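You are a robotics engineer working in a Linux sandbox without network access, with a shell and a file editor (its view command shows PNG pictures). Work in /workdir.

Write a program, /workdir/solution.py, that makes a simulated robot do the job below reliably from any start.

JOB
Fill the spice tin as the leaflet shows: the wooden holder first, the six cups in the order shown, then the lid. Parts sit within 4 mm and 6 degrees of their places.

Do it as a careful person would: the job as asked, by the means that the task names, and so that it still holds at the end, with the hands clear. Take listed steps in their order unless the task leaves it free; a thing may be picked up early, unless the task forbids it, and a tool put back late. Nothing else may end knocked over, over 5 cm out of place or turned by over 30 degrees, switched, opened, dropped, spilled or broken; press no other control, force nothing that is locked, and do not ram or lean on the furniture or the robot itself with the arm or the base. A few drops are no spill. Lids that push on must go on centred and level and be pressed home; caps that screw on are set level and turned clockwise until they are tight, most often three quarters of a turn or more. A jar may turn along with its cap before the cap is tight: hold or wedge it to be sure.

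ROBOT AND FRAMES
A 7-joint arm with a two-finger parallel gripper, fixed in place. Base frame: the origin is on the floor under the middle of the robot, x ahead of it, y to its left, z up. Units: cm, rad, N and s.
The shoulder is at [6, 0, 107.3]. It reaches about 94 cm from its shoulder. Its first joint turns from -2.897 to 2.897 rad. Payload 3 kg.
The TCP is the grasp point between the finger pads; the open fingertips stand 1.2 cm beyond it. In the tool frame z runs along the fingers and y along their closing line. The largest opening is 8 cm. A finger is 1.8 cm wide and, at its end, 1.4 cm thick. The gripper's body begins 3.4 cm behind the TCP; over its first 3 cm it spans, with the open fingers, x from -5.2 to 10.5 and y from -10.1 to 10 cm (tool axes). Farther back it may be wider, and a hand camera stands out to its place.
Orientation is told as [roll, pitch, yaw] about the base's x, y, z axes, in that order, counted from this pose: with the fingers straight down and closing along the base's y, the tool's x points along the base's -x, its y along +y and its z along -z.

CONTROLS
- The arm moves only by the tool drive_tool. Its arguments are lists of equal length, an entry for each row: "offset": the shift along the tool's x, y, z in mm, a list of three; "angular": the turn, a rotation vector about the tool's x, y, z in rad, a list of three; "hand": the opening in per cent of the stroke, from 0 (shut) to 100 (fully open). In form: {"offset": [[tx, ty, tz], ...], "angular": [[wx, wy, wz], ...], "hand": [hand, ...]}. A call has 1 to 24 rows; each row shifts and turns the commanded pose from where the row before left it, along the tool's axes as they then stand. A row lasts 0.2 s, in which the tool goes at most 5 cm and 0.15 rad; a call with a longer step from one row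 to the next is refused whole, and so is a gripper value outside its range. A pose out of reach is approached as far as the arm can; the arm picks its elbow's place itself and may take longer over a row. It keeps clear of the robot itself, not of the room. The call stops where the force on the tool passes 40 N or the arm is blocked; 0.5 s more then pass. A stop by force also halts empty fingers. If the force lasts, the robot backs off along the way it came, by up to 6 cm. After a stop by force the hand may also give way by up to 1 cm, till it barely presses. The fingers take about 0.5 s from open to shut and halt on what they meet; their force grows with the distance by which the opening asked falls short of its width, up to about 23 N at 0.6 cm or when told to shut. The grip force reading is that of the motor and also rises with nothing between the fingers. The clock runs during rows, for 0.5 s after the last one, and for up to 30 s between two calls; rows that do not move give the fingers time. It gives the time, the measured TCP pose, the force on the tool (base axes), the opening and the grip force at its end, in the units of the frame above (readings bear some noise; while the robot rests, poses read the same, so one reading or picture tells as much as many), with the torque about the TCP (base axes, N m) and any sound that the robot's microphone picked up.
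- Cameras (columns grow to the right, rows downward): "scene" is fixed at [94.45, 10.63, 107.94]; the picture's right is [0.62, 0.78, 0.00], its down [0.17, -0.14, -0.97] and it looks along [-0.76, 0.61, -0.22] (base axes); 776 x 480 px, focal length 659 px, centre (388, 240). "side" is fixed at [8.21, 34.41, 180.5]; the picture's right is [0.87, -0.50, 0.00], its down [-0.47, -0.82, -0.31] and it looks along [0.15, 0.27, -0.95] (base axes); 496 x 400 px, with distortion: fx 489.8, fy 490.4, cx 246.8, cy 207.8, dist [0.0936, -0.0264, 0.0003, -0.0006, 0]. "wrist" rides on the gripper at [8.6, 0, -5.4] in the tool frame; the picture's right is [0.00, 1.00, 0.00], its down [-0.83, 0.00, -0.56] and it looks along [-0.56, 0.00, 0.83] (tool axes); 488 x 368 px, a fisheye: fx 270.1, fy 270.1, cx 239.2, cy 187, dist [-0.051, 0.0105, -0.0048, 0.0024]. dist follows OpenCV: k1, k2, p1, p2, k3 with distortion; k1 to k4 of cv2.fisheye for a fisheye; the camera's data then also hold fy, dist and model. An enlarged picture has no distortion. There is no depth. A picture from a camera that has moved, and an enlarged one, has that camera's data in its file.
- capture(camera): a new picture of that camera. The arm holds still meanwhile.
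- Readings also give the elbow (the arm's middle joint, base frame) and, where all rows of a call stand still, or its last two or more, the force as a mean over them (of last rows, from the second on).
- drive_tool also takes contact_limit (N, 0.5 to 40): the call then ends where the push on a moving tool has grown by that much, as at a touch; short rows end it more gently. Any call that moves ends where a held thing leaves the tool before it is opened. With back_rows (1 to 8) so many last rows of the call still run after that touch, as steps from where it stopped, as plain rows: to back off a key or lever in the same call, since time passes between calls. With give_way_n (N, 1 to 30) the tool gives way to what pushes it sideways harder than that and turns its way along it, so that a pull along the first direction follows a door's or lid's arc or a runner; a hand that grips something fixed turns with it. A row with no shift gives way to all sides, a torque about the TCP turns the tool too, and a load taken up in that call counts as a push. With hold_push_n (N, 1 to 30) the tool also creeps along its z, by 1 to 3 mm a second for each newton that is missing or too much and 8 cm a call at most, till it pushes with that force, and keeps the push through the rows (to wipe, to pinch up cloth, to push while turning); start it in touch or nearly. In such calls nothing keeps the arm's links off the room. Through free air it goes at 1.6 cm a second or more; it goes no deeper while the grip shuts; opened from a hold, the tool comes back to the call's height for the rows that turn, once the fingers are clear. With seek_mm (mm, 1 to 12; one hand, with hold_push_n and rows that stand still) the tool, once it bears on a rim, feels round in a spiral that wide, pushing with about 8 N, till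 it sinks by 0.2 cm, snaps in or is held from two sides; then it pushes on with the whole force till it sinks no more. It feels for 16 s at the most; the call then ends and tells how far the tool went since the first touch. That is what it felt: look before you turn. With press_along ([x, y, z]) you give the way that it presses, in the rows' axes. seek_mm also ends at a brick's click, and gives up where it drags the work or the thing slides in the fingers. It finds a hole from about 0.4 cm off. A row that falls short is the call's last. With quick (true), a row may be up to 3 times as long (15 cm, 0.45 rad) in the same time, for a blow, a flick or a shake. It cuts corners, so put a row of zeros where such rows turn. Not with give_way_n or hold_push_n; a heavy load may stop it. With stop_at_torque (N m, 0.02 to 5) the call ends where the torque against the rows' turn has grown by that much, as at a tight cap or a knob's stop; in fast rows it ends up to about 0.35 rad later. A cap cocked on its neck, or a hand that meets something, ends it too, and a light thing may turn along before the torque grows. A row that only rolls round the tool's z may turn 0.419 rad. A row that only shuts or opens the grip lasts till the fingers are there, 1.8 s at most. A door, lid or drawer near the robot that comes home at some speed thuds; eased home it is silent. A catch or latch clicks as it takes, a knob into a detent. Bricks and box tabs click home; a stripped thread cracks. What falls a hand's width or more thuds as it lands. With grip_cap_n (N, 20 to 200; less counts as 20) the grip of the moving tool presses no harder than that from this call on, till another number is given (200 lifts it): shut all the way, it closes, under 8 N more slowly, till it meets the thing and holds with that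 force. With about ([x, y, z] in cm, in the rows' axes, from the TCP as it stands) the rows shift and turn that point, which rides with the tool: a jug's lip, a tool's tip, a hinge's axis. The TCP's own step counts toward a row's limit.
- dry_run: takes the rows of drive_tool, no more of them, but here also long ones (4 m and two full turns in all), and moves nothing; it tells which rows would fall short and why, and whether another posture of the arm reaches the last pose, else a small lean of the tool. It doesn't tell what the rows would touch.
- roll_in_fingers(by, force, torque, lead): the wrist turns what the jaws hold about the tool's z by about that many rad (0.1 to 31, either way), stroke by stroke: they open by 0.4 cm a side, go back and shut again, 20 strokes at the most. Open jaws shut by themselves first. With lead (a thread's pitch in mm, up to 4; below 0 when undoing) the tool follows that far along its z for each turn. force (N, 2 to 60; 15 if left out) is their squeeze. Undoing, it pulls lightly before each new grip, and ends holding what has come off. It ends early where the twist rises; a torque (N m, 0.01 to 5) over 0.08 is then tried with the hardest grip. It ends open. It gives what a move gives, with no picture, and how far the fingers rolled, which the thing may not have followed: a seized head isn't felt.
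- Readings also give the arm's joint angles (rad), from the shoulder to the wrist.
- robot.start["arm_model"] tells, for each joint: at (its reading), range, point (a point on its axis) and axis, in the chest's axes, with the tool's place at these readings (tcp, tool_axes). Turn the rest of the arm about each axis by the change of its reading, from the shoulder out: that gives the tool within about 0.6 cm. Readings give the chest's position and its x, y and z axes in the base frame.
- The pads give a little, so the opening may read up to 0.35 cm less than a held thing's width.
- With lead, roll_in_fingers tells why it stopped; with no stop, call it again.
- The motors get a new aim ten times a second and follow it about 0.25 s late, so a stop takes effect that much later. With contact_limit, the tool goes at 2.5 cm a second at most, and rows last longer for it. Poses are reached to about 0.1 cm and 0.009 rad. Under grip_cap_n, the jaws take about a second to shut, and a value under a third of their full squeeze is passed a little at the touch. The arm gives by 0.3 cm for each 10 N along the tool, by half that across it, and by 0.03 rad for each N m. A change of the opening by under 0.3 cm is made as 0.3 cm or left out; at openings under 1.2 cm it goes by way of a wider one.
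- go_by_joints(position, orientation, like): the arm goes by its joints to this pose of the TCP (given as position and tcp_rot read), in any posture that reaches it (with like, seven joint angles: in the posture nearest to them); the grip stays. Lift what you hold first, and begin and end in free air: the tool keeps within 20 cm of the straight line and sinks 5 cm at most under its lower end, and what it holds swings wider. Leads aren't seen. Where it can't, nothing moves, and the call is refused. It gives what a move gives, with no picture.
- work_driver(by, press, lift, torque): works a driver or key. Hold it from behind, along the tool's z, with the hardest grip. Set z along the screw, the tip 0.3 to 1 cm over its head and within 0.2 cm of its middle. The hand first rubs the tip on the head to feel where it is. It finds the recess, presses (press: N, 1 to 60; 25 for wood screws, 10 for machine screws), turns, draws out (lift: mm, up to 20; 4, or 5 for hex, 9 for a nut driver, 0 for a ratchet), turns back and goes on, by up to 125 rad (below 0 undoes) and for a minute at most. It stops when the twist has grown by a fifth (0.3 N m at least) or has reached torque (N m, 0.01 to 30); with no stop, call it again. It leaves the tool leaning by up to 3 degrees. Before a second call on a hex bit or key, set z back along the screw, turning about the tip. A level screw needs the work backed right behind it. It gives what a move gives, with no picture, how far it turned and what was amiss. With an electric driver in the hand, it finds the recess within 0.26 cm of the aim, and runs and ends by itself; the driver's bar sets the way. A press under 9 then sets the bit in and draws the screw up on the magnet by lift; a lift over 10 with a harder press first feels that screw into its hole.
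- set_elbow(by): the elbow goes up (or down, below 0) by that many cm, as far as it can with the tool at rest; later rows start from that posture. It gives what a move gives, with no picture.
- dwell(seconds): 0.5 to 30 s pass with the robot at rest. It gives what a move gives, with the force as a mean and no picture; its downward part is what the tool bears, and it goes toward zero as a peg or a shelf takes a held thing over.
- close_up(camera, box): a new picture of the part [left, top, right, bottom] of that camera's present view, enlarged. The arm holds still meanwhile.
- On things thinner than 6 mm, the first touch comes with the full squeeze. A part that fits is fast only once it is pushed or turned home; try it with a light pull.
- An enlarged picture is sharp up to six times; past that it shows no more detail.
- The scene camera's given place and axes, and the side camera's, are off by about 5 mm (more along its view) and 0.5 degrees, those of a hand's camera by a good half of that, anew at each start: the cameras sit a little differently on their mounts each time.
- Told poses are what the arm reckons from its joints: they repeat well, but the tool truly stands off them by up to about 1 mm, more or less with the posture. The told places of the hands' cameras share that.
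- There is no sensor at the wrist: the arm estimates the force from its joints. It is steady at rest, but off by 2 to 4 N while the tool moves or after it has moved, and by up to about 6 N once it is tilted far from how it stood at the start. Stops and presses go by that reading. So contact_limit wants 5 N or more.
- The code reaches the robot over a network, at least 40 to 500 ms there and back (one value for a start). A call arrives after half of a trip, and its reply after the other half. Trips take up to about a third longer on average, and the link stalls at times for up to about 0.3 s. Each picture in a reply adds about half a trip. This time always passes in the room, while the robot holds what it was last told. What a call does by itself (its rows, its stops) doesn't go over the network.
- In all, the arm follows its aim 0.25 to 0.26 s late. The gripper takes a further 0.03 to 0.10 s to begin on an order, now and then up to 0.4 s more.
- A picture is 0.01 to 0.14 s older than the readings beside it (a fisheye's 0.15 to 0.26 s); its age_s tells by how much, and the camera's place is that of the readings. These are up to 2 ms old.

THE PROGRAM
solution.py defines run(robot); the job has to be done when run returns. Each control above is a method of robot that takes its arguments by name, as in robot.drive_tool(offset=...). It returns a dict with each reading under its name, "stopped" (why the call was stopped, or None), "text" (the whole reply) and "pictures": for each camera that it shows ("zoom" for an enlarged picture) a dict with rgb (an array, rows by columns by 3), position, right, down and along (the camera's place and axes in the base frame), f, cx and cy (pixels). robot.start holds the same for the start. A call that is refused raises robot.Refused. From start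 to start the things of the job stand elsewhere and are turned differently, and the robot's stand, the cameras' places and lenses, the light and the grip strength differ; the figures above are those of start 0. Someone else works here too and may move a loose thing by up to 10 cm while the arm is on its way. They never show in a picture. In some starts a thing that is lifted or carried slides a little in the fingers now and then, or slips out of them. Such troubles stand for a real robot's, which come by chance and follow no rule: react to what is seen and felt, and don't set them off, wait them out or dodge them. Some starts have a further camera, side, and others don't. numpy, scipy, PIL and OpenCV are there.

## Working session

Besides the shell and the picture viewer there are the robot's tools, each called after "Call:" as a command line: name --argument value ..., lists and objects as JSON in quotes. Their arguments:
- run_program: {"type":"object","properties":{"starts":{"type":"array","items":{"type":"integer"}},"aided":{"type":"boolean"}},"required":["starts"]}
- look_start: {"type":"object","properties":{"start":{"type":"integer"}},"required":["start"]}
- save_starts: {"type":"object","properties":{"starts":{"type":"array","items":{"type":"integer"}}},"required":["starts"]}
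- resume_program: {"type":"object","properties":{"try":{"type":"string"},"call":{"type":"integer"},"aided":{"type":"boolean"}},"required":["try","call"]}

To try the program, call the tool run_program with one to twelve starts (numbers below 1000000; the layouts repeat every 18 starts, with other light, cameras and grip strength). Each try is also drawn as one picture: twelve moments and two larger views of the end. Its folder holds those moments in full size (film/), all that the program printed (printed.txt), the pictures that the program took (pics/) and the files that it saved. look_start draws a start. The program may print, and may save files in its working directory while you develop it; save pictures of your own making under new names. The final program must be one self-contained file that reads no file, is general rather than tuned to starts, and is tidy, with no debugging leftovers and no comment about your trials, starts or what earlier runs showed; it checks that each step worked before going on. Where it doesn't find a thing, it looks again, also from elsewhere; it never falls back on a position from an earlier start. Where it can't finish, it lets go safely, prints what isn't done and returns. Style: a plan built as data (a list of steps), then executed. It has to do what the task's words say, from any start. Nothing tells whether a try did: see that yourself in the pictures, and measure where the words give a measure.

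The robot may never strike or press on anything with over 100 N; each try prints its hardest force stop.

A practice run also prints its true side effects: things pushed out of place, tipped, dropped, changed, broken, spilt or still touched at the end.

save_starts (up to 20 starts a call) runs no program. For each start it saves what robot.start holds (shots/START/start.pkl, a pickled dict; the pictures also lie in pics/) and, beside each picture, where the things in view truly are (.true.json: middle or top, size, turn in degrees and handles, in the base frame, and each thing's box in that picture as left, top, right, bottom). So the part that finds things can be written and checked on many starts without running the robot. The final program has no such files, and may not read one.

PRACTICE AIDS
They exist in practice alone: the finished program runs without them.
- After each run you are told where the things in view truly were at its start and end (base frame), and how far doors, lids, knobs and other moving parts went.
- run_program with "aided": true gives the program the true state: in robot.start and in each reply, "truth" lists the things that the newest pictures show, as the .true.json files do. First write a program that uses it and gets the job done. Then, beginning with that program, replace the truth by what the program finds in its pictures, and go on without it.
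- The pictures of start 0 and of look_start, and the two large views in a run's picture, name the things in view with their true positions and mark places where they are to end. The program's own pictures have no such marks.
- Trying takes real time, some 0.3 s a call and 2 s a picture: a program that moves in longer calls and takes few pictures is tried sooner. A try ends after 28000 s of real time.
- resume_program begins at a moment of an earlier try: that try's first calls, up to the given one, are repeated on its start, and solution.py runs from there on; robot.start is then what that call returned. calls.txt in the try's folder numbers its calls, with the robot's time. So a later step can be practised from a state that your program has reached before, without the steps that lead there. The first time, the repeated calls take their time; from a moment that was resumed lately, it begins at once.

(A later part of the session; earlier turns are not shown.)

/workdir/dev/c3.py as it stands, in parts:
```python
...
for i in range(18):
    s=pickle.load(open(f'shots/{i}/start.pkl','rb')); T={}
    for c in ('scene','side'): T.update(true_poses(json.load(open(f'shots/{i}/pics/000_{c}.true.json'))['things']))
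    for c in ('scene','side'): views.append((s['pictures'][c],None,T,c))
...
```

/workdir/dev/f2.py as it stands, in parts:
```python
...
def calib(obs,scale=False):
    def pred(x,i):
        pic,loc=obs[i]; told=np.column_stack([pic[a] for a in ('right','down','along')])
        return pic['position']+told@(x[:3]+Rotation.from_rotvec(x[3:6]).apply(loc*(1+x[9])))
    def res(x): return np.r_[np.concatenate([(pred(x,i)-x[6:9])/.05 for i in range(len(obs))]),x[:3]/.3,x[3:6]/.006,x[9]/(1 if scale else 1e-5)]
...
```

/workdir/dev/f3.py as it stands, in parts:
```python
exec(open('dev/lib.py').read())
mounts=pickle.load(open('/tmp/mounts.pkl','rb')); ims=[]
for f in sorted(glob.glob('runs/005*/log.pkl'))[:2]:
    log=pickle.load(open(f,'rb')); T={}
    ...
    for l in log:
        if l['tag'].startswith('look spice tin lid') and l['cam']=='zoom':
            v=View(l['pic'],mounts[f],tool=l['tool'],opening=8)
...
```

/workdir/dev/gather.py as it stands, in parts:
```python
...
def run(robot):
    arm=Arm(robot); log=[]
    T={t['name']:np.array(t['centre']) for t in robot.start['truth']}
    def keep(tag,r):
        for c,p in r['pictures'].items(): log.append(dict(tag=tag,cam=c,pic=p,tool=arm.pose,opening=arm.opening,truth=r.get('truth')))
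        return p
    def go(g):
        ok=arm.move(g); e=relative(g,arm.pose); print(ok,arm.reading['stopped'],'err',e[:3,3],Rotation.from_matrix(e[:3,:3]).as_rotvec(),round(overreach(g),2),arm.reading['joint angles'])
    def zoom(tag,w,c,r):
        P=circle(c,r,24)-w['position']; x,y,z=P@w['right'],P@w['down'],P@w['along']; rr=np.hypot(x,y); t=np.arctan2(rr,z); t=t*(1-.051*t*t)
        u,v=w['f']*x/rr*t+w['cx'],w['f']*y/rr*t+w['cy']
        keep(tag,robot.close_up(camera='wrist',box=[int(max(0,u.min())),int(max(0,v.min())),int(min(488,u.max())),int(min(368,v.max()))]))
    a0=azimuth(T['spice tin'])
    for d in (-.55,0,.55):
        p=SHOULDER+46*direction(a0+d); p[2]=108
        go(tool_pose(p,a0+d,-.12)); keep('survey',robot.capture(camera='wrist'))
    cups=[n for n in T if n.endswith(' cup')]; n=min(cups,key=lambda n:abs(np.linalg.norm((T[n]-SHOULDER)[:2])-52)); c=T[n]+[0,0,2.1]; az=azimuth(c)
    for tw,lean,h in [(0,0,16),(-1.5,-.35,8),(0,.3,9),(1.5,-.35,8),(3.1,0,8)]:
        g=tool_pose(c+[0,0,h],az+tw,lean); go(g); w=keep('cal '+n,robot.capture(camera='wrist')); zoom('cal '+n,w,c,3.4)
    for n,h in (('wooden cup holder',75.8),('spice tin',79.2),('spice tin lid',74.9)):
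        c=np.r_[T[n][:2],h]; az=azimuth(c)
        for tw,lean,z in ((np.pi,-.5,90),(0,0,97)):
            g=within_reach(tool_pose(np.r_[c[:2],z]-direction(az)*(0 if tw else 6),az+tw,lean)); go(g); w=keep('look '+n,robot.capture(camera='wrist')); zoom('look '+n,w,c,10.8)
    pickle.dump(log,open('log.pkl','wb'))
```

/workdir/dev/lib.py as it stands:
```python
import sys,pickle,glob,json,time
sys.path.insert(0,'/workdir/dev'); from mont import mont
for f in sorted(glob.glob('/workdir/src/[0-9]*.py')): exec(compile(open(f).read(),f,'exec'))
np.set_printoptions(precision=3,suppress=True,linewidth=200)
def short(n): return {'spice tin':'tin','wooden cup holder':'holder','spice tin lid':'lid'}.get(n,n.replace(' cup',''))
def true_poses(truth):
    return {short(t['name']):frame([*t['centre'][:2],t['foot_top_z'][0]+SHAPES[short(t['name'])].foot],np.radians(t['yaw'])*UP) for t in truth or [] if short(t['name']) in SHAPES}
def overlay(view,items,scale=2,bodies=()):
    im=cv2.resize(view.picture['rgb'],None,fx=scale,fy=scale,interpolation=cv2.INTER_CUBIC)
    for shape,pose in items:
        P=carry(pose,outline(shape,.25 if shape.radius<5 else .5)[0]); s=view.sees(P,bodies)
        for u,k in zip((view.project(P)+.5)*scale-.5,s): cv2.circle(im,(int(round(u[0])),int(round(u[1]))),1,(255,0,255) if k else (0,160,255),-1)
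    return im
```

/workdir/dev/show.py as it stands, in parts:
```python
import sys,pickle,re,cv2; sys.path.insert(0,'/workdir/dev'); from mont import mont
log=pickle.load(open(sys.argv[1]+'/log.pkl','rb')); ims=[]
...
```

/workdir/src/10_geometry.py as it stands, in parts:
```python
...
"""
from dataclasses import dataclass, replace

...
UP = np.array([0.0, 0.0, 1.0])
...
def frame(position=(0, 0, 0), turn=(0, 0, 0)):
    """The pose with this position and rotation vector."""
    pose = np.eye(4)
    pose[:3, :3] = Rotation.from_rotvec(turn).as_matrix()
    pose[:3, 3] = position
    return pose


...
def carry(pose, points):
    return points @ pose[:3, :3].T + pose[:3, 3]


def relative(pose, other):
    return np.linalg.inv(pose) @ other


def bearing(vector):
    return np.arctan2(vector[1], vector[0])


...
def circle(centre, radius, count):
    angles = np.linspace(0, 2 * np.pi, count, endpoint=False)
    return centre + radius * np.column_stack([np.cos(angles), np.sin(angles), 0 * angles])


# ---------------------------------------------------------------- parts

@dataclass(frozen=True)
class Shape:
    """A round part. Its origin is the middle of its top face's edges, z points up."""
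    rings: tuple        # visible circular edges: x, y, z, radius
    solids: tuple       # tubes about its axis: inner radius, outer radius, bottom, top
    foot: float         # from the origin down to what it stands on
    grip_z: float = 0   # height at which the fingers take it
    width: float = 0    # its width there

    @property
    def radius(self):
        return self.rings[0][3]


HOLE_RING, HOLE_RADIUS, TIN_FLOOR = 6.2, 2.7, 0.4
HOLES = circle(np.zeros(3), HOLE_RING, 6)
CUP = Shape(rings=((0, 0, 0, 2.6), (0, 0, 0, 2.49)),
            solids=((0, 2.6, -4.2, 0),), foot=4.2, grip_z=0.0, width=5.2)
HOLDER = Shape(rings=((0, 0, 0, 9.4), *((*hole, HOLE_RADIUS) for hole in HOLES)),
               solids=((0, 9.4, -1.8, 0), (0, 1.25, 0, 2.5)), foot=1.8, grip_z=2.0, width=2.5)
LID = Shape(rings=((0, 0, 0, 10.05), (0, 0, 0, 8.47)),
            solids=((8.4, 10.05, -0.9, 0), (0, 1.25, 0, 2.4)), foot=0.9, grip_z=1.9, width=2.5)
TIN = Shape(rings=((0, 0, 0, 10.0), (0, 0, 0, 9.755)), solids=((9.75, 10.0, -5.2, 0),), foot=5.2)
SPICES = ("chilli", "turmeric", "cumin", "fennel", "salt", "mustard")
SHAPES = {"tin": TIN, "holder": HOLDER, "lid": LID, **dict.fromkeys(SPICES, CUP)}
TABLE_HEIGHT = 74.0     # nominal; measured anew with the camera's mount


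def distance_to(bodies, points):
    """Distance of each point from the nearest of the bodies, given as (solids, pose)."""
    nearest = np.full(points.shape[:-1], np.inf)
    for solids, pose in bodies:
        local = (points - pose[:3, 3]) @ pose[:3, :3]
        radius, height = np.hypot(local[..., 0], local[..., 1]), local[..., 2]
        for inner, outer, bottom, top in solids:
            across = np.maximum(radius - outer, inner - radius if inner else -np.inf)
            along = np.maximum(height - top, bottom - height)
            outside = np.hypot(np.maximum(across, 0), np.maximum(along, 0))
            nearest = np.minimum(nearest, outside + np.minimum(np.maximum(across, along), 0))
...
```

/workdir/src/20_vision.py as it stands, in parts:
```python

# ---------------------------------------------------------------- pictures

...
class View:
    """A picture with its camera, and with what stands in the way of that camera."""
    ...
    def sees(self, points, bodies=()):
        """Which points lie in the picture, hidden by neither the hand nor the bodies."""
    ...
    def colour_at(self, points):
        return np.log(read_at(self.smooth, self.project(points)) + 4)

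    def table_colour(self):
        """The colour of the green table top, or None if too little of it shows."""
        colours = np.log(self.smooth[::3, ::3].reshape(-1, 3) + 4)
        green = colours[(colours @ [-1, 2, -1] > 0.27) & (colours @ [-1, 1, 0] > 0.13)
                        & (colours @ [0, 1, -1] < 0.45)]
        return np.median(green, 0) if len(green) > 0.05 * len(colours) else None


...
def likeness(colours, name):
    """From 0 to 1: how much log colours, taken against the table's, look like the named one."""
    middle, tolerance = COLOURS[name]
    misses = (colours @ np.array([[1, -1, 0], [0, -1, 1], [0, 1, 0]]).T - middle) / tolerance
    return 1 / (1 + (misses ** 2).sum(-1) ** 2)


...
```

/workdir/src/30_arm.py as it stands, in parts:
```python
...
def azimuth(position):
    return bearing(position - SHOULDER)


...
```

View /tmp/a.png

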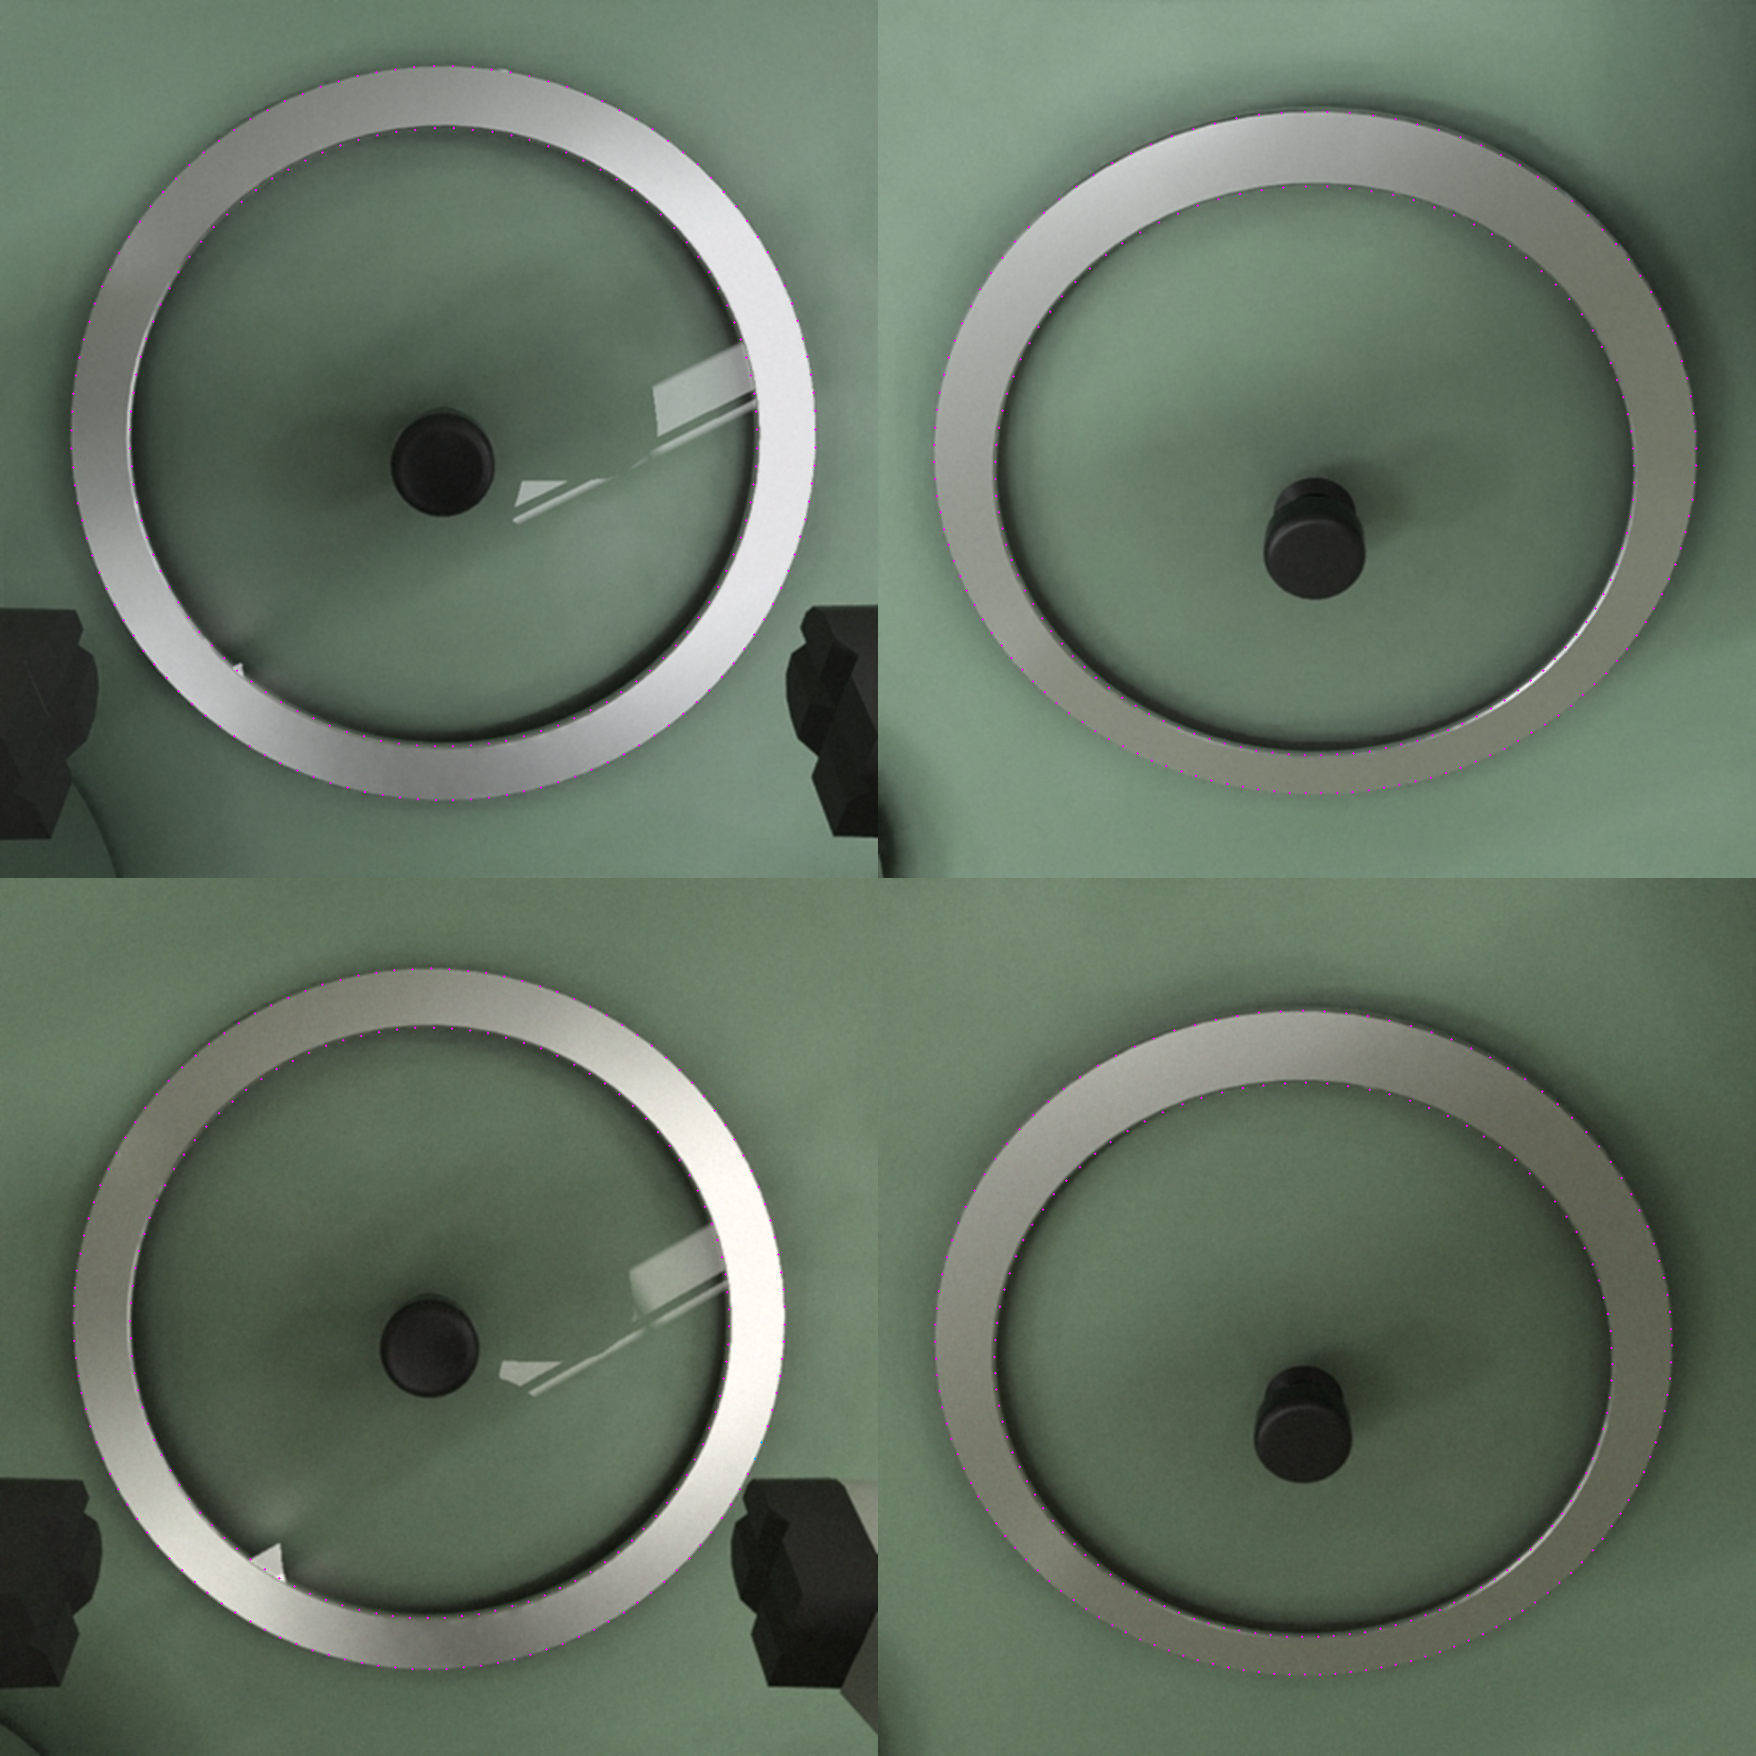

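```bash
cd /workdir && cat > dev/f4.py <<'EOF'
exec(open('dev/lib.py').read())
for i in range(18):
    s=pickle.load(open(f'shots/{i}/start.pkl','rb')); T={}
    for c in ('scene','side'): T.update(true_poses(json.load(open(f'shots/{i}/pics/000_{c}.true.json'))['things']))
    C=np.array([T[n][:2,3] for n in SPICES]); u=np.linalg.svd(C-C.mean(0))[2][1]; u*=np.sign(u@(T['tin'][:2,3]-C.mean(0)))
    # table edge direction from the side picture
    v=View(s['pictures']['side']); g=np.stack(np.meshgrid(np.arange(-60,120,.25),np.arange(-60,130,.25),[74.]),-1)[:,:,0]
    col=v.colour_at(g)-v.table_colour(); m=(likeness(col,'table')>.5)&v.sees(g)
    e=cv2.Canny(cv2.morphologyEx(m.astype(np.uint8)*255,cv2.MORPH_OPEN,np.ones((5,5))),50,150)*cv2.erode(v.sees(g).astype(np.uint8),np.ones((15,15)))
    L=cv2.HoughLines(e,1,np.pi/360,40)
    print(i,'tin yaw',round(np.degrees(bearing(T['tin'][:3,0]))),'az',round(np.degrees(azimuth(T['tin'][:3,3]))),'row normal',round(np.degrees(bearing(u))),'edges',None if L is None else np.degrees(L[:3,0,1]).round(1), 'start az',round(np.degrees(azimuth(np.array(s['position'])))), np.round(s['position']), 'scene look', round(np.degrees(azimuth(s['pictures']['scene']['position']+100*np.array(s['pictures']['scene']['along'])))))
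mounts=pickle.load(open('/tmp/mounts.pkl','rb'))
V=[]
for f in sorted(glob.glob('runs/005*/log.pkl')):
    log=pickle.load(open(f,'rb')); T={}
    for l in log: T.update(true_poses(l['truth']))
    for l in log:
        if l['tag'].startswith('look spice tin lid') and l['cam']=='zoom':
            v=View(l['pic'],mounts[f],tool=l['tool'],opening=8)
            p,q=fit(v,replace(LID,rings=LID.rings[:1]),T['lid'],[1,1,.5,0,0,0]); V.append((v,p)); print((p-T['lid'])[:3,3],q)
for z in (0.05,0,-.05,-.1,-.15,-.2,-.25,-.3):
    print(z,[round(float(np.mean([fit(v,replace(LID,rings=((0,0,z,r),)),p,np.zeros(6))[1] for v,p in V[:6]])),2) for r in (8.4,8.44,8.48,8.52,8.56)])
EOF
python dev/f4.py
```

```text
0 tin yaw 180 az 79 row normal 96 edges [90.  90.5 82. ] start az 114 [-12.  42. 100.] scene look 80
1 tin yaw -168 az 83 row normal 90 edges [90.  90.  81.5] start az 79 [ 16.  48. 100.] scene look 78
2 tin yaw -177 az 76 row normal 95 edges [90.   0.5  0. ] start az 54 [ 37.  42. 103.] scene look 69
3 tin yaw 165 az 86 row normal 88 edges [ 90.   90.5 103.5] start az 88 [  8.  43. 104.] scene look 87
4 tin yaw -176 az 80 row normal 90 edges [ 90.  179.5  89.5] start az 40 [ 38.  27. 108.] scene look 75
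5 tin yaw 176 az 78 row normal 94 edges [90.   0.   0.5] start az 62 [ 27.  39. 102.] scene look 73
6 tin yaw 84 az 84 row normal 92 edges [90.   0.   0.5] start az 25 [ 37.  15. 107.] scene look 49
7 tin yaw 180 az 76 row normal 94 edges [90.   0.   0.5] start az 30 [ 43.  22. 105.] scene look 80
8 tin yaw -48 az 33 row normal 40 edges [ 45.  135.   44.5] start az -20 [ 41. -13. 103.] scene look 33
9 tin yaw 174 az 72 row normal 91 edges [89.5 90.  96. ] start az 92 [  4.  50. 101.] scene look 75
10 tin yaw 169 az 76 row normal 89 edges [ 0.  90.  90.5] start az 47 [ 41.  38. 100.] scene look 106
11 tin yaw -172 az 79 row normal 92 edges [90.  90.5  0. ] start az 91 [  5.  38. 100.] scene look 48
12 tin yaw -90 az 75 row normal 86 edges [90.  90.5 70.5] start az 92 [  4.  41. 109.] scene look 82
13 tin yaw -131 az 31 row normal 44 edges [135.  43.  45.] start az -23 [ 45. -17. 107.] scene look 24
14 tin yaw -174 az 70 row normal 87 edges [90.   0.5  0. ] start az 68 [ 26.  49. 105.] scene look 70
15 tin yaw -179 az 80 row normal 91 edges [90.   0.  89.5] start az 43 [ 38.  30. 107.] scene look 75
16 tin yaw -179 az 88 row normal 91 edges [90.   0.  89.5] start az 107 [ -8.  48. 105.] scene look 95
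17 tin yaw 176 az 82 row normal 94 edges [ 90.   90.5 100. ] start az 88 [  7.  38. 100.] scene look 85
[ 0.025 -0.161 -0.075] 0.9952380952380953
[ 0.063  0.016 -0.054] 0.9666666666666667
[-0.081 -0.184 -0.236] 1.0
[-0.009 -0.041 -0.214] 1.0
[ 0.096 -0.091 -0.171] 1.0
[ 0.158 -0.028 -0.191] 1.0
[ 0.028 -0.237 -0.216] 1.0
[ 0.057 -0.081 -0.24 ] 1.0
[-0.072 -0.164 -0.138] 1.0
[-0.027  0.025 -0.142] 1.0
[ 0.091  0.157 -0.232] 1.0
[ 0.284  0.121 -0.177] 1.0
0.05 [0.37, 0.31, 0.38, 0.64, 0.59]
0 [0.35, 0.38, 0.32, 0.63, 0.71]
-0.05 [0.33, 0.41, 0.38, 0.62, 0.66]
-0.1 [0.22, 0.38, 0.43, 0.6, 0.6]
-0.15 [0.13, 0.25, 0.5, 0.6, 0.55]
-0.2 [0.06, 0.12, 0.48, 0.65, 0.55]
-0.25 [0.05, 0.02, 0.36, 0.59, 0.62]
-0.3 [0.05, 0.0, 0.2, 0.48, 0.57]
```

```bash
cd /workdir && mkdir -p old && cp -r src old/src_v0 && python - <<'EOF'
import re
p='src/10_geometry.py'; s=open(p).read()
i=s.index('# ---------------------------------------------------------------- parts')
s=s[:i]+'''# ---------------------------------------------------------------- parts

@dataclass(frozen=True)
class Shape:
    """A round part. Its origin is the middle of its top face's edges, z points up."""
    rings: tuple            # visible circular edges: x, y, z, radius
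    solids: tuple           # tubes about its axis: inner radius, outer radius, bottom, top
    foot: float             # from the origin down to what it stands on
    grip_z: float = 0.0     # height at which the fingers take it
    width: float = 0.0      # its width there
    turns: int = 72         # in how many turns about its axis it counts as the same

    @property
    def radius(self):
        return self.rings[0][3]


HOLES = circle(np.zeros(3), 6.2, 6)
CUP = Shape(rings=((0, 0, 0, 2.6), (0, 0, 0, 2.49)),
            solids=((0, 2.6, -0.2, 0), (0, 2.5, -4.2, 0)), foot=4.2, grip_z=0.0, width=5.1)
HOLDER = Shape(rings=((0, 0, 0, 9.4), *((*hole, 2.7) for hole in HOLES)),
               solids=((0, 9.4, -1.8, 0), (0, 1.25, 0, 2.5)), foot=1.8, grip_z=1.9, width=2.5, turns=6)
LID = Shape(rings=((0, 0, 0, 10.05), (0, 0, 0, 8.54)),
            solids=((8.5, 10.05, -0.9, 0), (0, 1.25, 0, 2.4)), foot=0.9, grip_z=1.7, width=2.5)
TIN = Shape(rings=((0, 0, 0, 10.0), (0, 0, 0, 9.755)), solids=((9.75, 10.0, -5.2, 0),), foot=5.2)
SPICES = ("chilli", "turmeric", "cumin", "fennel", "salt", "mustard")
SHAPES = {"tin": TIN, "holder": HOLDER, "lid": LID, **dict.fromkeys(SPICES, CUP)}
TABLE_HEIGHT = 74.0         # nominal; every part's height is measured


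def distance_to(bodies, points):
    """Distance of each point from the nearest of the bodies, given as (shape, pose)."""
    nearest = np.full(points.shape[:-1], np.inf)
    for shape, pose in bodies:
        local = (points - pose[:3, 3]) @ pose[:3, :3]
        radius, height = np.hypot(local[..., 0], local[..., 1]), local[..., 2]
        for inner, outer, bottom, top in shape.solids:
            across = np.maximum(radius - outer, inner - radius if inner else -np.inf)
            along = np.maximum(height - top, bottom - height)
            outside = np.hypot(np.maximum(across, 0), np.maximum(along, 0))
            nearest = np.minimum(nearest, outside + np.minimum(np.maximum(across, along), 0))
    return nearest
'''
s=s.replace("from dataclasses import dataclass, replace","from dataclasses import dataclass")
open(p,'w').write(s)
EOF
cat > src/20_vision.py <<'EOF'


# ---------------------------------------------------------------- pictures

VIVID = 2 * np.eye(3) - 1 / 3     # doubles hue against brightness: steel differs little else


def edge_field(image, blur):
    """Edge direction (as a doubled angle) at every pixel, of length 0 (flat) to 1 (clear)."""
    image = cv2.GaussianBlur(cv2.transform(image, VIVID), (0, 0), blur)
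    slope = cv2.Sobel(image, -1, 1, 0) + 1j * cv2.Sobel(image, -1, 0, 1)
    power = (np.abs(slope) ** 2).sum(-1)
    grain = np.median(power[power > 0]) if power.any() else 1.0
    field = (slope ** 2).sum(-1) / (power + 6 * grain + 60)
    return np.dstack([field.real, field.imag]).astype(np.float32)


def read_at(image, pixels):
    """Values of an image at any array of pixel positions; zero outside of it."""
    flat = pixels.reshape(-1, 2).astype(np.float32)
    padded = np.resize(flat, (-(-len(flat) // 1000), 1000, 2))
    values = cv2.remap(image, padded, None, cv2.INTER_LINEAR)
    return values.reshape(-1, image.shape[2])[:len(flat)].reshape(*pixels.shape[:-1], -1)


def told_pose(picture):
    """The pose of a picture's camera as the robot tells it."""
    axes = np.column_stack([picture[axis] for axis in ("right", "down", "along")])
    return frame(picture["position"], Rotation.from_matrix(axes).as_rotvec())


def project(lens, camera, points):
    """Pixel positions of points, for a picture's lens at a camera pose."""
    x, y, z = np.moveaxis((points - camera[:3, 3]) @ camera[:3, :3], -1, 0)
    if lens.get("model") == "fisheye":
        across = np.hypot(x, y) + 1e-9
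        angle = np.arctan2(across, z)
        scale = angle * np.polyval([*lens["dist"][::-1], 1], np.minimum(angle, 1.3) ** 2) / across
    else:
        scale = 1 / np.maximum(z, 1e-3)
        if lens.get("model") == "radial":
            spread = np.minimum((x * x + y * y) * scale ** 2, 1)
            scale = scale * np.polyval([lens["dist"][1], lens["dist"][0], 1], spread)
    return np.stack([lens["f"] * x * scale + lens["cx"] - 0.5,
                     lens.get("fy", lens["f"]) * y * scale + lens["cy"] - 0.5], -1)


def finger_thickness(depth):
    """How thick a finger is at this depth along the tool's z."""
    return np.interp(depth, [-2.1, -0.3, 1.2], [2.7, 1.75, 1.45])


class View:
    """A picture with its camera, and with the hand that stands in the way of that camera."""

    def __init__(self, picture, mount=np.eye(4), tool=None, opening=0.0):
        self.picture, self.tool, self.opening = picture, tool, opening
        self.camera = told_pose(picture) @ mount
        self.image = picture["rgb"].astype(np.float32)
        self.smooth = cv2.GaussianBlur(self.image, (0, 0), 0.8)
        self.field = edge_field(self.image, 0.9)

    def project(self, points):
        return project(self.picture, self.camera, points)

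    def sees(self, points, bodies=()):
        """Which points lie in the picture, hidden by neither the hand nor the bodies."""
        pixels = self.project(points)
        size = np.array(self.image.shape[1::-1])
        seen = np.all((pixels > 4) & (pixels < size - 5), -1)
        if self.picture.get("model") == "fisheye":
            seen &= np.linalg.norm(pixels - size / 2, axis=-1) < 0.56 * size[0]
        rays = self.camera[:3, 3] - points
        if self.tool is not None:
            eye, ahead = relative(self.tool, self.camera)[:3, 3], -rays @ self.tool[:3, :3]
            for depth in (1.2, 0.7, 0.1, -0.5, -1.3, -2.1, -3.3):
                share = (depth - eye[2]) / np.maximum(ahead[..., 2], 1e-6)
                x, y = eye[0] + share * ahead[..., 0], np.abs(eye[1] + share * ahead[..., 1])
                half = finger_thickness(depth) / 2
                finger = (np.abs(x) < 1.3) & (np.abs(y - self.opening / 2 - half) < half + 0.2)
                seen &= ~((share < 1) & (finger | ((depth < -3) & (x < 2.6))))
        lengths = np.linalg.norm(rays, axis=-1, keepdims=True)
        steps = np.arange(0.1, 14, 0.25)
        along = points[..., None, :] + (rays / lengths)[..., None, :] * steps[:, None]
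        margin = np.minimum(0.12, 0.2 * steps - 0.05)
        return seen & np.all(distance_to(bodies, along) > margin, -1)

    def colour_at(self, points):
        return np.log(read_at(self.smooth, self.project(points)) + 4)

    def table_colour(self):
        """The colour of the green table top, or None if too little of it shows."""
        colours = np.log(self.smooth[::3, ::3].reshape(-1, 3) + 4)
        green = colours[(colours @ [-1, 2, -1] > 0.27) & (colours @ [-1, 1, 0] > 0.13)
                        & (colours @ [0, 1, -1] < 0.45)]
        return np.median(green, 0) if len(green) > 0.05 * len(colours) else None


# ---------------------------------------------------------------- measuring a part

def outline(bodies):
    """Points along the bodies' edges, and the edges' directions there."""
    points, tangents = [], []
    for shape, pose in bodies:
        for x, y, z, radius in shape.rings:
            spokes = circle(np.zeros(3), 1.0, int(60 * radius ** 0.6))
            points.append(carry(pose, [x, y, z] + radius * spokes))
            tangents.append(np.cross(UP, spokes) @ pose[:3, :3].T)
    return np.vstack(points), np.vstack(tangents)


def image_normals(view, points, tangents):
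    along = view.project(points + 0.01 * tangents) - view.project(points)
    along /= np.linalg.norm(along, axis=-1, keepdims=True) + 1e-12
    return np.stack([along[..., 1], -along[..., 0]], -1)


def edge_match(field, pixels, normals):
    """How well the edge field agrees with edges of these normals at these pixels."""
    doubled = np.stack([normals[..., 0] ** 2 - normals[..., 1] ** 2, 2 * normals.prod(-1)], -1)
    return (read_at(field, pixels) * doubled).sum(-1)


def search_change(view, points, tangents, pivot, spread):
    """The shift and turn within the spread that lay these edges best on the picture's.

    Random trials narrow down from a blurred edge field to a sharp one. They are drawn along
    the directions in which the edges' image changes independently.
    """
    random = np.random.default_rng()
    normals, arms = image_normals(view, points, tangents), points - pivot
    moves = [*np.eye(3), *(np.cross(axis, arms) for axis in np.eye(3))]
    rates = [((view.project(points + 0.01 * move) - view.project(points)) * normals).sum(-1) / 0.01
             for move in moves]
    _, gains, ways = np.linalg.svd(np.transpose(rates) * spread / len(points) ** 0.5, full_matrices=False)
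    best, reach, blur = np.zeros((1, 6)), np.ones(6), max(1.5, gains[0] / 6)
    while True:
        trials = np.repeat(best, 3000 // len(best), 0)
        trials = trials + (random.uniform(-1, 1, trials.shape) * reach) @ ways * spread
        trials = np.clip(np.vstack([best, trials]), -1.2 * spread, 1.2 * spread)
        turned = arms @ Rotation.from_rotvec(trials[:, 3:]).as_matrix().transpose(0, 2, 1)
        pixels = view.project(turned + pivot + trials[:, None, :3])
        score = edge_match(cv2.GaussianBlur(view.field, (0, 0), blur), pixels, normals).mean(-1)
        best = trials[np.argsort(-score)[:24]]
        if blur < 0.8:
            return best[0]
        reach = np.minimum(reach, 1.2 * blur / (gains + 1e-9))
        blur /= 1.6


def nearest_edges(view, pixels, normals, window):
    """Where the picture's edge lies along each normal, and how clear it is (0 to 1)."""
    offsets = np.arange(-window - 1, window + 1.01, 0.25)
    profiles = read_at(view.smooth, pixels[:, None] + offsets[:, None] * normals[:, None])
    contrast = np.linalg.norm((profiles[:, 6:] - profiles[:, :-6]) @ VIVID, axis=-1)
    offsets = offsets[4:-4]
    before, here, after = contrast[:, :-2], contrast[:, 1:-1], contrast[:, 2:]
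    peaks = np.where((here >= before) & (here > after), np.sqrt(here), 0)
    pick = np.arange(len(pixels)), (peaks / (1 + (offsets / window) ** 2)).argmax(1)
    fine = 0.5 * (before - after)[pick] / np.minimum((before + after - 2 * here)[pick], -1e-6)
    found = pixels + (offsets[pick[1]] + 0.25 * np.clip(fine, -1, 1))[:, None] * normals
    return found, np.where(peaks[pick] > 0, np.clip(edge_match(view.field, found, normals), 0, 1), 0)


def fit(view, group, spread, others=()):
    """The motion that lays the edges of a rigid group of bodies on the picture's.

    The spread bounds its shift along the base's axes and its turn about them, at the first
    body. Returns the share of the visible edges that the picture confirms, and the motion.
    """
    spread, pivot = np.maximum(spread, 1e-4), group[0][1][:3, 3]
    points, tangents = outline(group)

    def motion(change):
        return frame(pivot + change[:3], change[3:]) @ frame(-pivot)

    def visible(change):
        moved = [(shape, motion(change) @ pose) for shape, pose in group]
        return np.flatnonzero(view.sees(carry(motion(change), points), [*moved, *others]))

    def misses(change):
        return ((view.project(carry(motion(change), points[seen])) - edges) * normals).sum(-1)

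    change, seen = np.zeros(6), visible(np.zeros(6))
    if len(seen) >= 50:
        few = seen[::max(1, len(seen) // 120)]
        change = search_change(view, points[few], tangents[few], pivot, spread)
        seen = visible(change)
    if len(seen) < 50:
        return 0.0, np.eye(4)
    for window in (2.5, 2.0, 1.5, 1.5):
        moved = carry(motion(change), points[seen])
        normals = image_normals(view, moved, tangents[seen] @ motion(change)[:3, :3].T)
        edges, clear = nearest_edges(view, view.project(moved), normals, window)
        for _ in range(3):
            weights = np.sqrt(clear / (1 + (misses(change) / (0.35 * window)) ** 2))
            change = least_squares(lambda c: np.r_[weights * misses(c), 2 * c / spread],
                                   change, x_scale=spread, method="lm", max_nfev=30).x
    return float(np.mean((np.abs(misses(change)) < 0.9) & (clear > 0.25))), motion(change)


# ---------------------------------------------------------------- finding parts

# Against the table top: log red/green, log blue/green, log green; then the tolerance of each.
COLOURS = {
    "table": ((0.0, 0.0, -0.2), (0.09, 0.11, 1.2)),
    "steel": ((0.15, 0.09, 0.1), (0.08, 0.11, 0.9)),
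    "wood": ((0.55, -0.22, -0.9), (0.22, 0.22, 0.8)),
    "chilli": ((1.05, 0.0, -1.25), (0.45, 0.25, 0.9)),
    "turmeric": ((0.47, -1.0, -0.35), (0.2, 0.42, 0.8)),
    "cumin": ((0.41, -0.18, -1.05), (0.13, 0.18, 0.75)),
    "fennel": ((0.04, -0.36, -0.65), (0.12, 0.2, 0.75)),
    "salt": ((0.16, 0.11, -0.05), (0.08, 0.1, 0.6)),
    "mustard": ((0.21, 0.12, -1.35), (0.14, 0.15, 0.6)),
}
# How a part looks from above: in each zone (from radius, to radius) a colour shows or does not.
ZONES = {
    "tin": (("table", False, 7.5, 9.7), ("table", True, 10.4, 11.4)),
    "holder": (("wood", True, 0, 3.3), ("wood", True, 8.7, 9.3), ("wood", False, 10.5, 11.5)),
    "lid": (("steel", True, 8.7, 9.8), ("steel", False, 4.0, 7.8)),
    **{name: ((name, True, 0, 2.1), (name, False, 3.0, 3.8)) for name in SPICES},
}


def likeness(colours, name):
    """From 0 to 1: how much log colours, taken against the table's, look like the named one."""
    middle, tolerance = COLOURS[name]
    misses = (colours @ np.array([[1, -1, 0], [0, -1, 1], [0, 1, 0]]).T - middle) / tolerance
    return 1 / (1 + (misses ** 2).sum(-1) ** 2)


def spice_in(view, cup, table_colour):
    """The spice that the cup at this pose looks to hold."""
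    points = np.vstack([circle(-0.3 * UP, radius, 24) for radius in (0.4, 0.9, 1.4)])
    colour = np.median(view.colour_at(carry(cup, points)), 0) - table_colour
    return max(SPICES, key=lambda name: likeness(colour, name))


def spot(view, name, centre, span, table_colour, bodies=()):
    """Up to three places, on the level of the centre, that look like the part; the best first."""
    shape = SHAPES[name]
    pitch = 0.15 if shape is CUP else 0.2
    half = int((shape.radius + 2) / pitch)
    steps = pitch * np.arange(-int(span / pitch) - half, int(span / pitch) + half + 1)
    grid = centre + np.stack(np.broadcast_arrays(steps, steps[:, None], 0.0), -1)
    seen = cv2.resize(view.sees(grid[::4, ::4], bodies).astype(np.float32), grid.shape[1::-1]) > 0.99
    pixels = view.project(grid)
    field = edge_field(read_at(view.image, pixels) * seen[..., None], 1.0)
    colours = np.log(read_at(view.smooth, pixels) + 4) - table_colour
    y, x = np.mgrid[-half:half + 1, -half:half + 1] * pitch
    radius, angle = np.hypot(x, y), 2 * np.arctan2(y, x)

    def gather(layer, kernel):
        return cv2.filter2D((layer * seen).astype(np.float32), -1, kernel)[half:-half, half:-half]

    def mean_over(zone, *layers):
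        total = sum(gather(layer, zone * weight) for layer, weight in layers)
        return np.clip(total / np.maximum(gather(seen, zone), 0.4 * zone.sum()), 0, 1)

    rims = sum(np.exp(-0.5 * ((radius - ring[3]) / (1.2 * pitch)) ** 2)
               for ring in shape.rings if ring[:2] == (0, 0))
    score = mean_over(rims, (field[..., 0], np.cos(angle)), (field[..., 1], np.sin(angle)))
    for colour, shows, inner, outer in ZONES[name]:
        match = likeness(colours, colour)
        score *= mean_over(1.0 * ((radius >= inner) & (radius <= outer)), (match if shows else 1 - match, 1))
    places, grid, least = [], grid[half:-half, half:-half], max(0.06, 0.4 * score.max())
    while len(places) < 3 and score.max() > least:
        places.append(grid[np.unravel_index(score.argmax(), score.shape)])
        score[np.linalg.norm(grid - places[-1], axis=-1) < 0.6 * shape.radius] = 0
    return places
EOF
cat > dev/lib.py <<'EOF'
import sys,pickle,glob,json,time
sys.path.insert(0,'/workdir/dev'); from mont import mont
for f in sorted(glob.glob('/workdir/src/[0-9]*.py')): exec(compile(open(f).read(),f,'exec'))
np.set_printoptions(precision=3,suppress=True,linewidth=200)
def short(n): return {'spice tin':'tin','wooden cup holder':'holder','spice tin lid':'lid'}.get(n,n.replace(' cup',''))
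def true_poses(truth):
    return {short(t['name']):frame([*t['centre'][:2],t['foot_top_z'][0]+SHAPES[short(t['name'])].foot],np.radians(t['yaw'])*UP) for t in truth or [] if short(t['name']) in SHAPES}
def overlay(view,items,scale=2,bodies=()):
    im=cv2.resize(view.picture['rgb'],None,fx=scale,fy=scale,interpolation=cv2.INTER_CUBIC)
    if len(items):
        P=outline(items)[0][::2]; s=view.sees(P,[*items,*bodies])
        for u,k in zip(np.clip((view.project(P)+.5)*scale-.5,-9999,9999),s): cv2.circle(im,(int(round(u[0])),int(round(u[1]))),1,(255,0,255) if k else (0,160,255),-1)
    return im
def rv(p): return Rotation.from_matrix(p[:3,:3]).as_rotvec()
EOF
python - <<'EOF'
import pickle
for r in ('003','004'):
    log=pickle.load(open(f'/workdir/runs/{r}_start9/log.pkl','rb'))
    print(r,[(i,l['tag'],l['cam'][0],l['opening']) for i,l in enumerate(log)])
EOF
```

```text
003 [(0, 'wooden cup holder', 'w', 8.0), (1, 'wooden cup holder', 'z', 8.0), (2, 'wooden cup holder', 'w', 8.0), (3, 'wooden cup holder', 'z', 8.0), (4, 'wooden cup holder', 'w', 8.0), (5, 'wooden cup holder', 'z', 8.0), (6, 'spice tin', 'w', 8.0), (7, 'spice tin', 'z', 8.0), (8, 'spice tin', 'w', 8.0), (9, 'spice tin', 'z', 8.0), (10, 'spice tin', 'w', 8.0), (11, 'spice tin', 'z', 8.0), (12, 'spice tin lid', 'w', 8.0), (13, 'spice tin lid', 'z', 8.0), (14, 'spice tin lid', 'w', 8.0), (15, 'spice tin lid', 'z', 8.0), (16, 'spice tin lid', 'w', 8.0), (17, 'spice tin lid', 'z', 8.0), (18, 'turmeric cup', 'w', 8.0), (19, 'turmeric cup', 'z', 8.0), (20, 'fingers', 'z', 5.18), (21, 'fingers', 'z', 5.18), (22, '', 'w', 5.18)]
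004 [(0, 'housing', 'z', 8.0), (1, 'holder at grasp', 'w', 4.8), (2, 'holder grip', 'z', 2.5), (3, 'holder held', 'w', 2.5), (4, 'truth', 's', 2.5), (5, 'holder over tin', 'w', 2.46), (6, 'truth', 's', 2.46), (7, 'holder in tin', 'w', 3.97), (8, 'truth', 's', 3.97), (9, 'truth', 's', 3.97), (10, 'chilli look', 'w', 7.07), (11, 'chilli at grasp', 'w', 7.07), (12, 'chilli at grasp', 'z', 7.07), (13, 'cup grip', 'z', 4.96), (14, 'chilli held', 'z', 4.96), (15, 'truth', 's', 4.96), (16, 'chilli over hole', 'w', 4.96), (17, 'chilli over hole', 'z', 4.96), (18, 'truth', 's', 4.96), (19, 'chilli down', 'w', 4.96), (20, 'chilli placed', 'w', 5.57), (21, 'truth', 's', 5.57), (22, 'cumin look', 'w', 7.07), (23, 'cumin at grasp', 'w', 7.07), (24, 'cumin at grasp', 'z', 7.07), (25, 'cup grip', 'z', 0.0), (26, 'cumin held', 'z', 0.0), (27, 'truth', 's', 0.0), (28, 'cumin over hole', 'w', 0.0), (29, 'cumin over hole', 'z', 0.0), (30, 'truth', 's', 0.0), (31, 'cumin down', 'w', 0.0), (32, 'cumin placed', 'w', 5.54), (33, 'truth', 's', 5.54), (34, 'fennel look', 'w', 7.04), (35, 'fennel at grasp', 'w', 7.04), (36, 'fennel at grasp', 'z', 7.04), (37, 'cup grip', 'z', 5.12), (38, 'fennel held', 'z', 5.12), (39, 'truth', 's', 5.12), (40, 'fennel over hole', 'w', 4.96), (41, 'fennel over hole', 'z', 4.96), (42, 'truth', 's', 4.96), (43, 'fennel down', 'w', 4.96), (44, 'fennel placed', 'w', 5.57), (45, 'truth', 's', 5.57), (46, 'lid at grasp', 'w', 4.77), (47, 'lid grip', 'z', 2.46), (48, 'lid held', 'w', 0.0), (49, 'lid held', 'z', 0.0), (50, 'truth', 's', 0.0), (51, 'lid over tin', 'w', 0.0), (52, 'lid over tin', 'z', 0.0), (53, 'lid on tin', 'z', 0.0), (54, 'lid on', 'w', 4.0), (55, 'truth', 's', 4.0)]
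```

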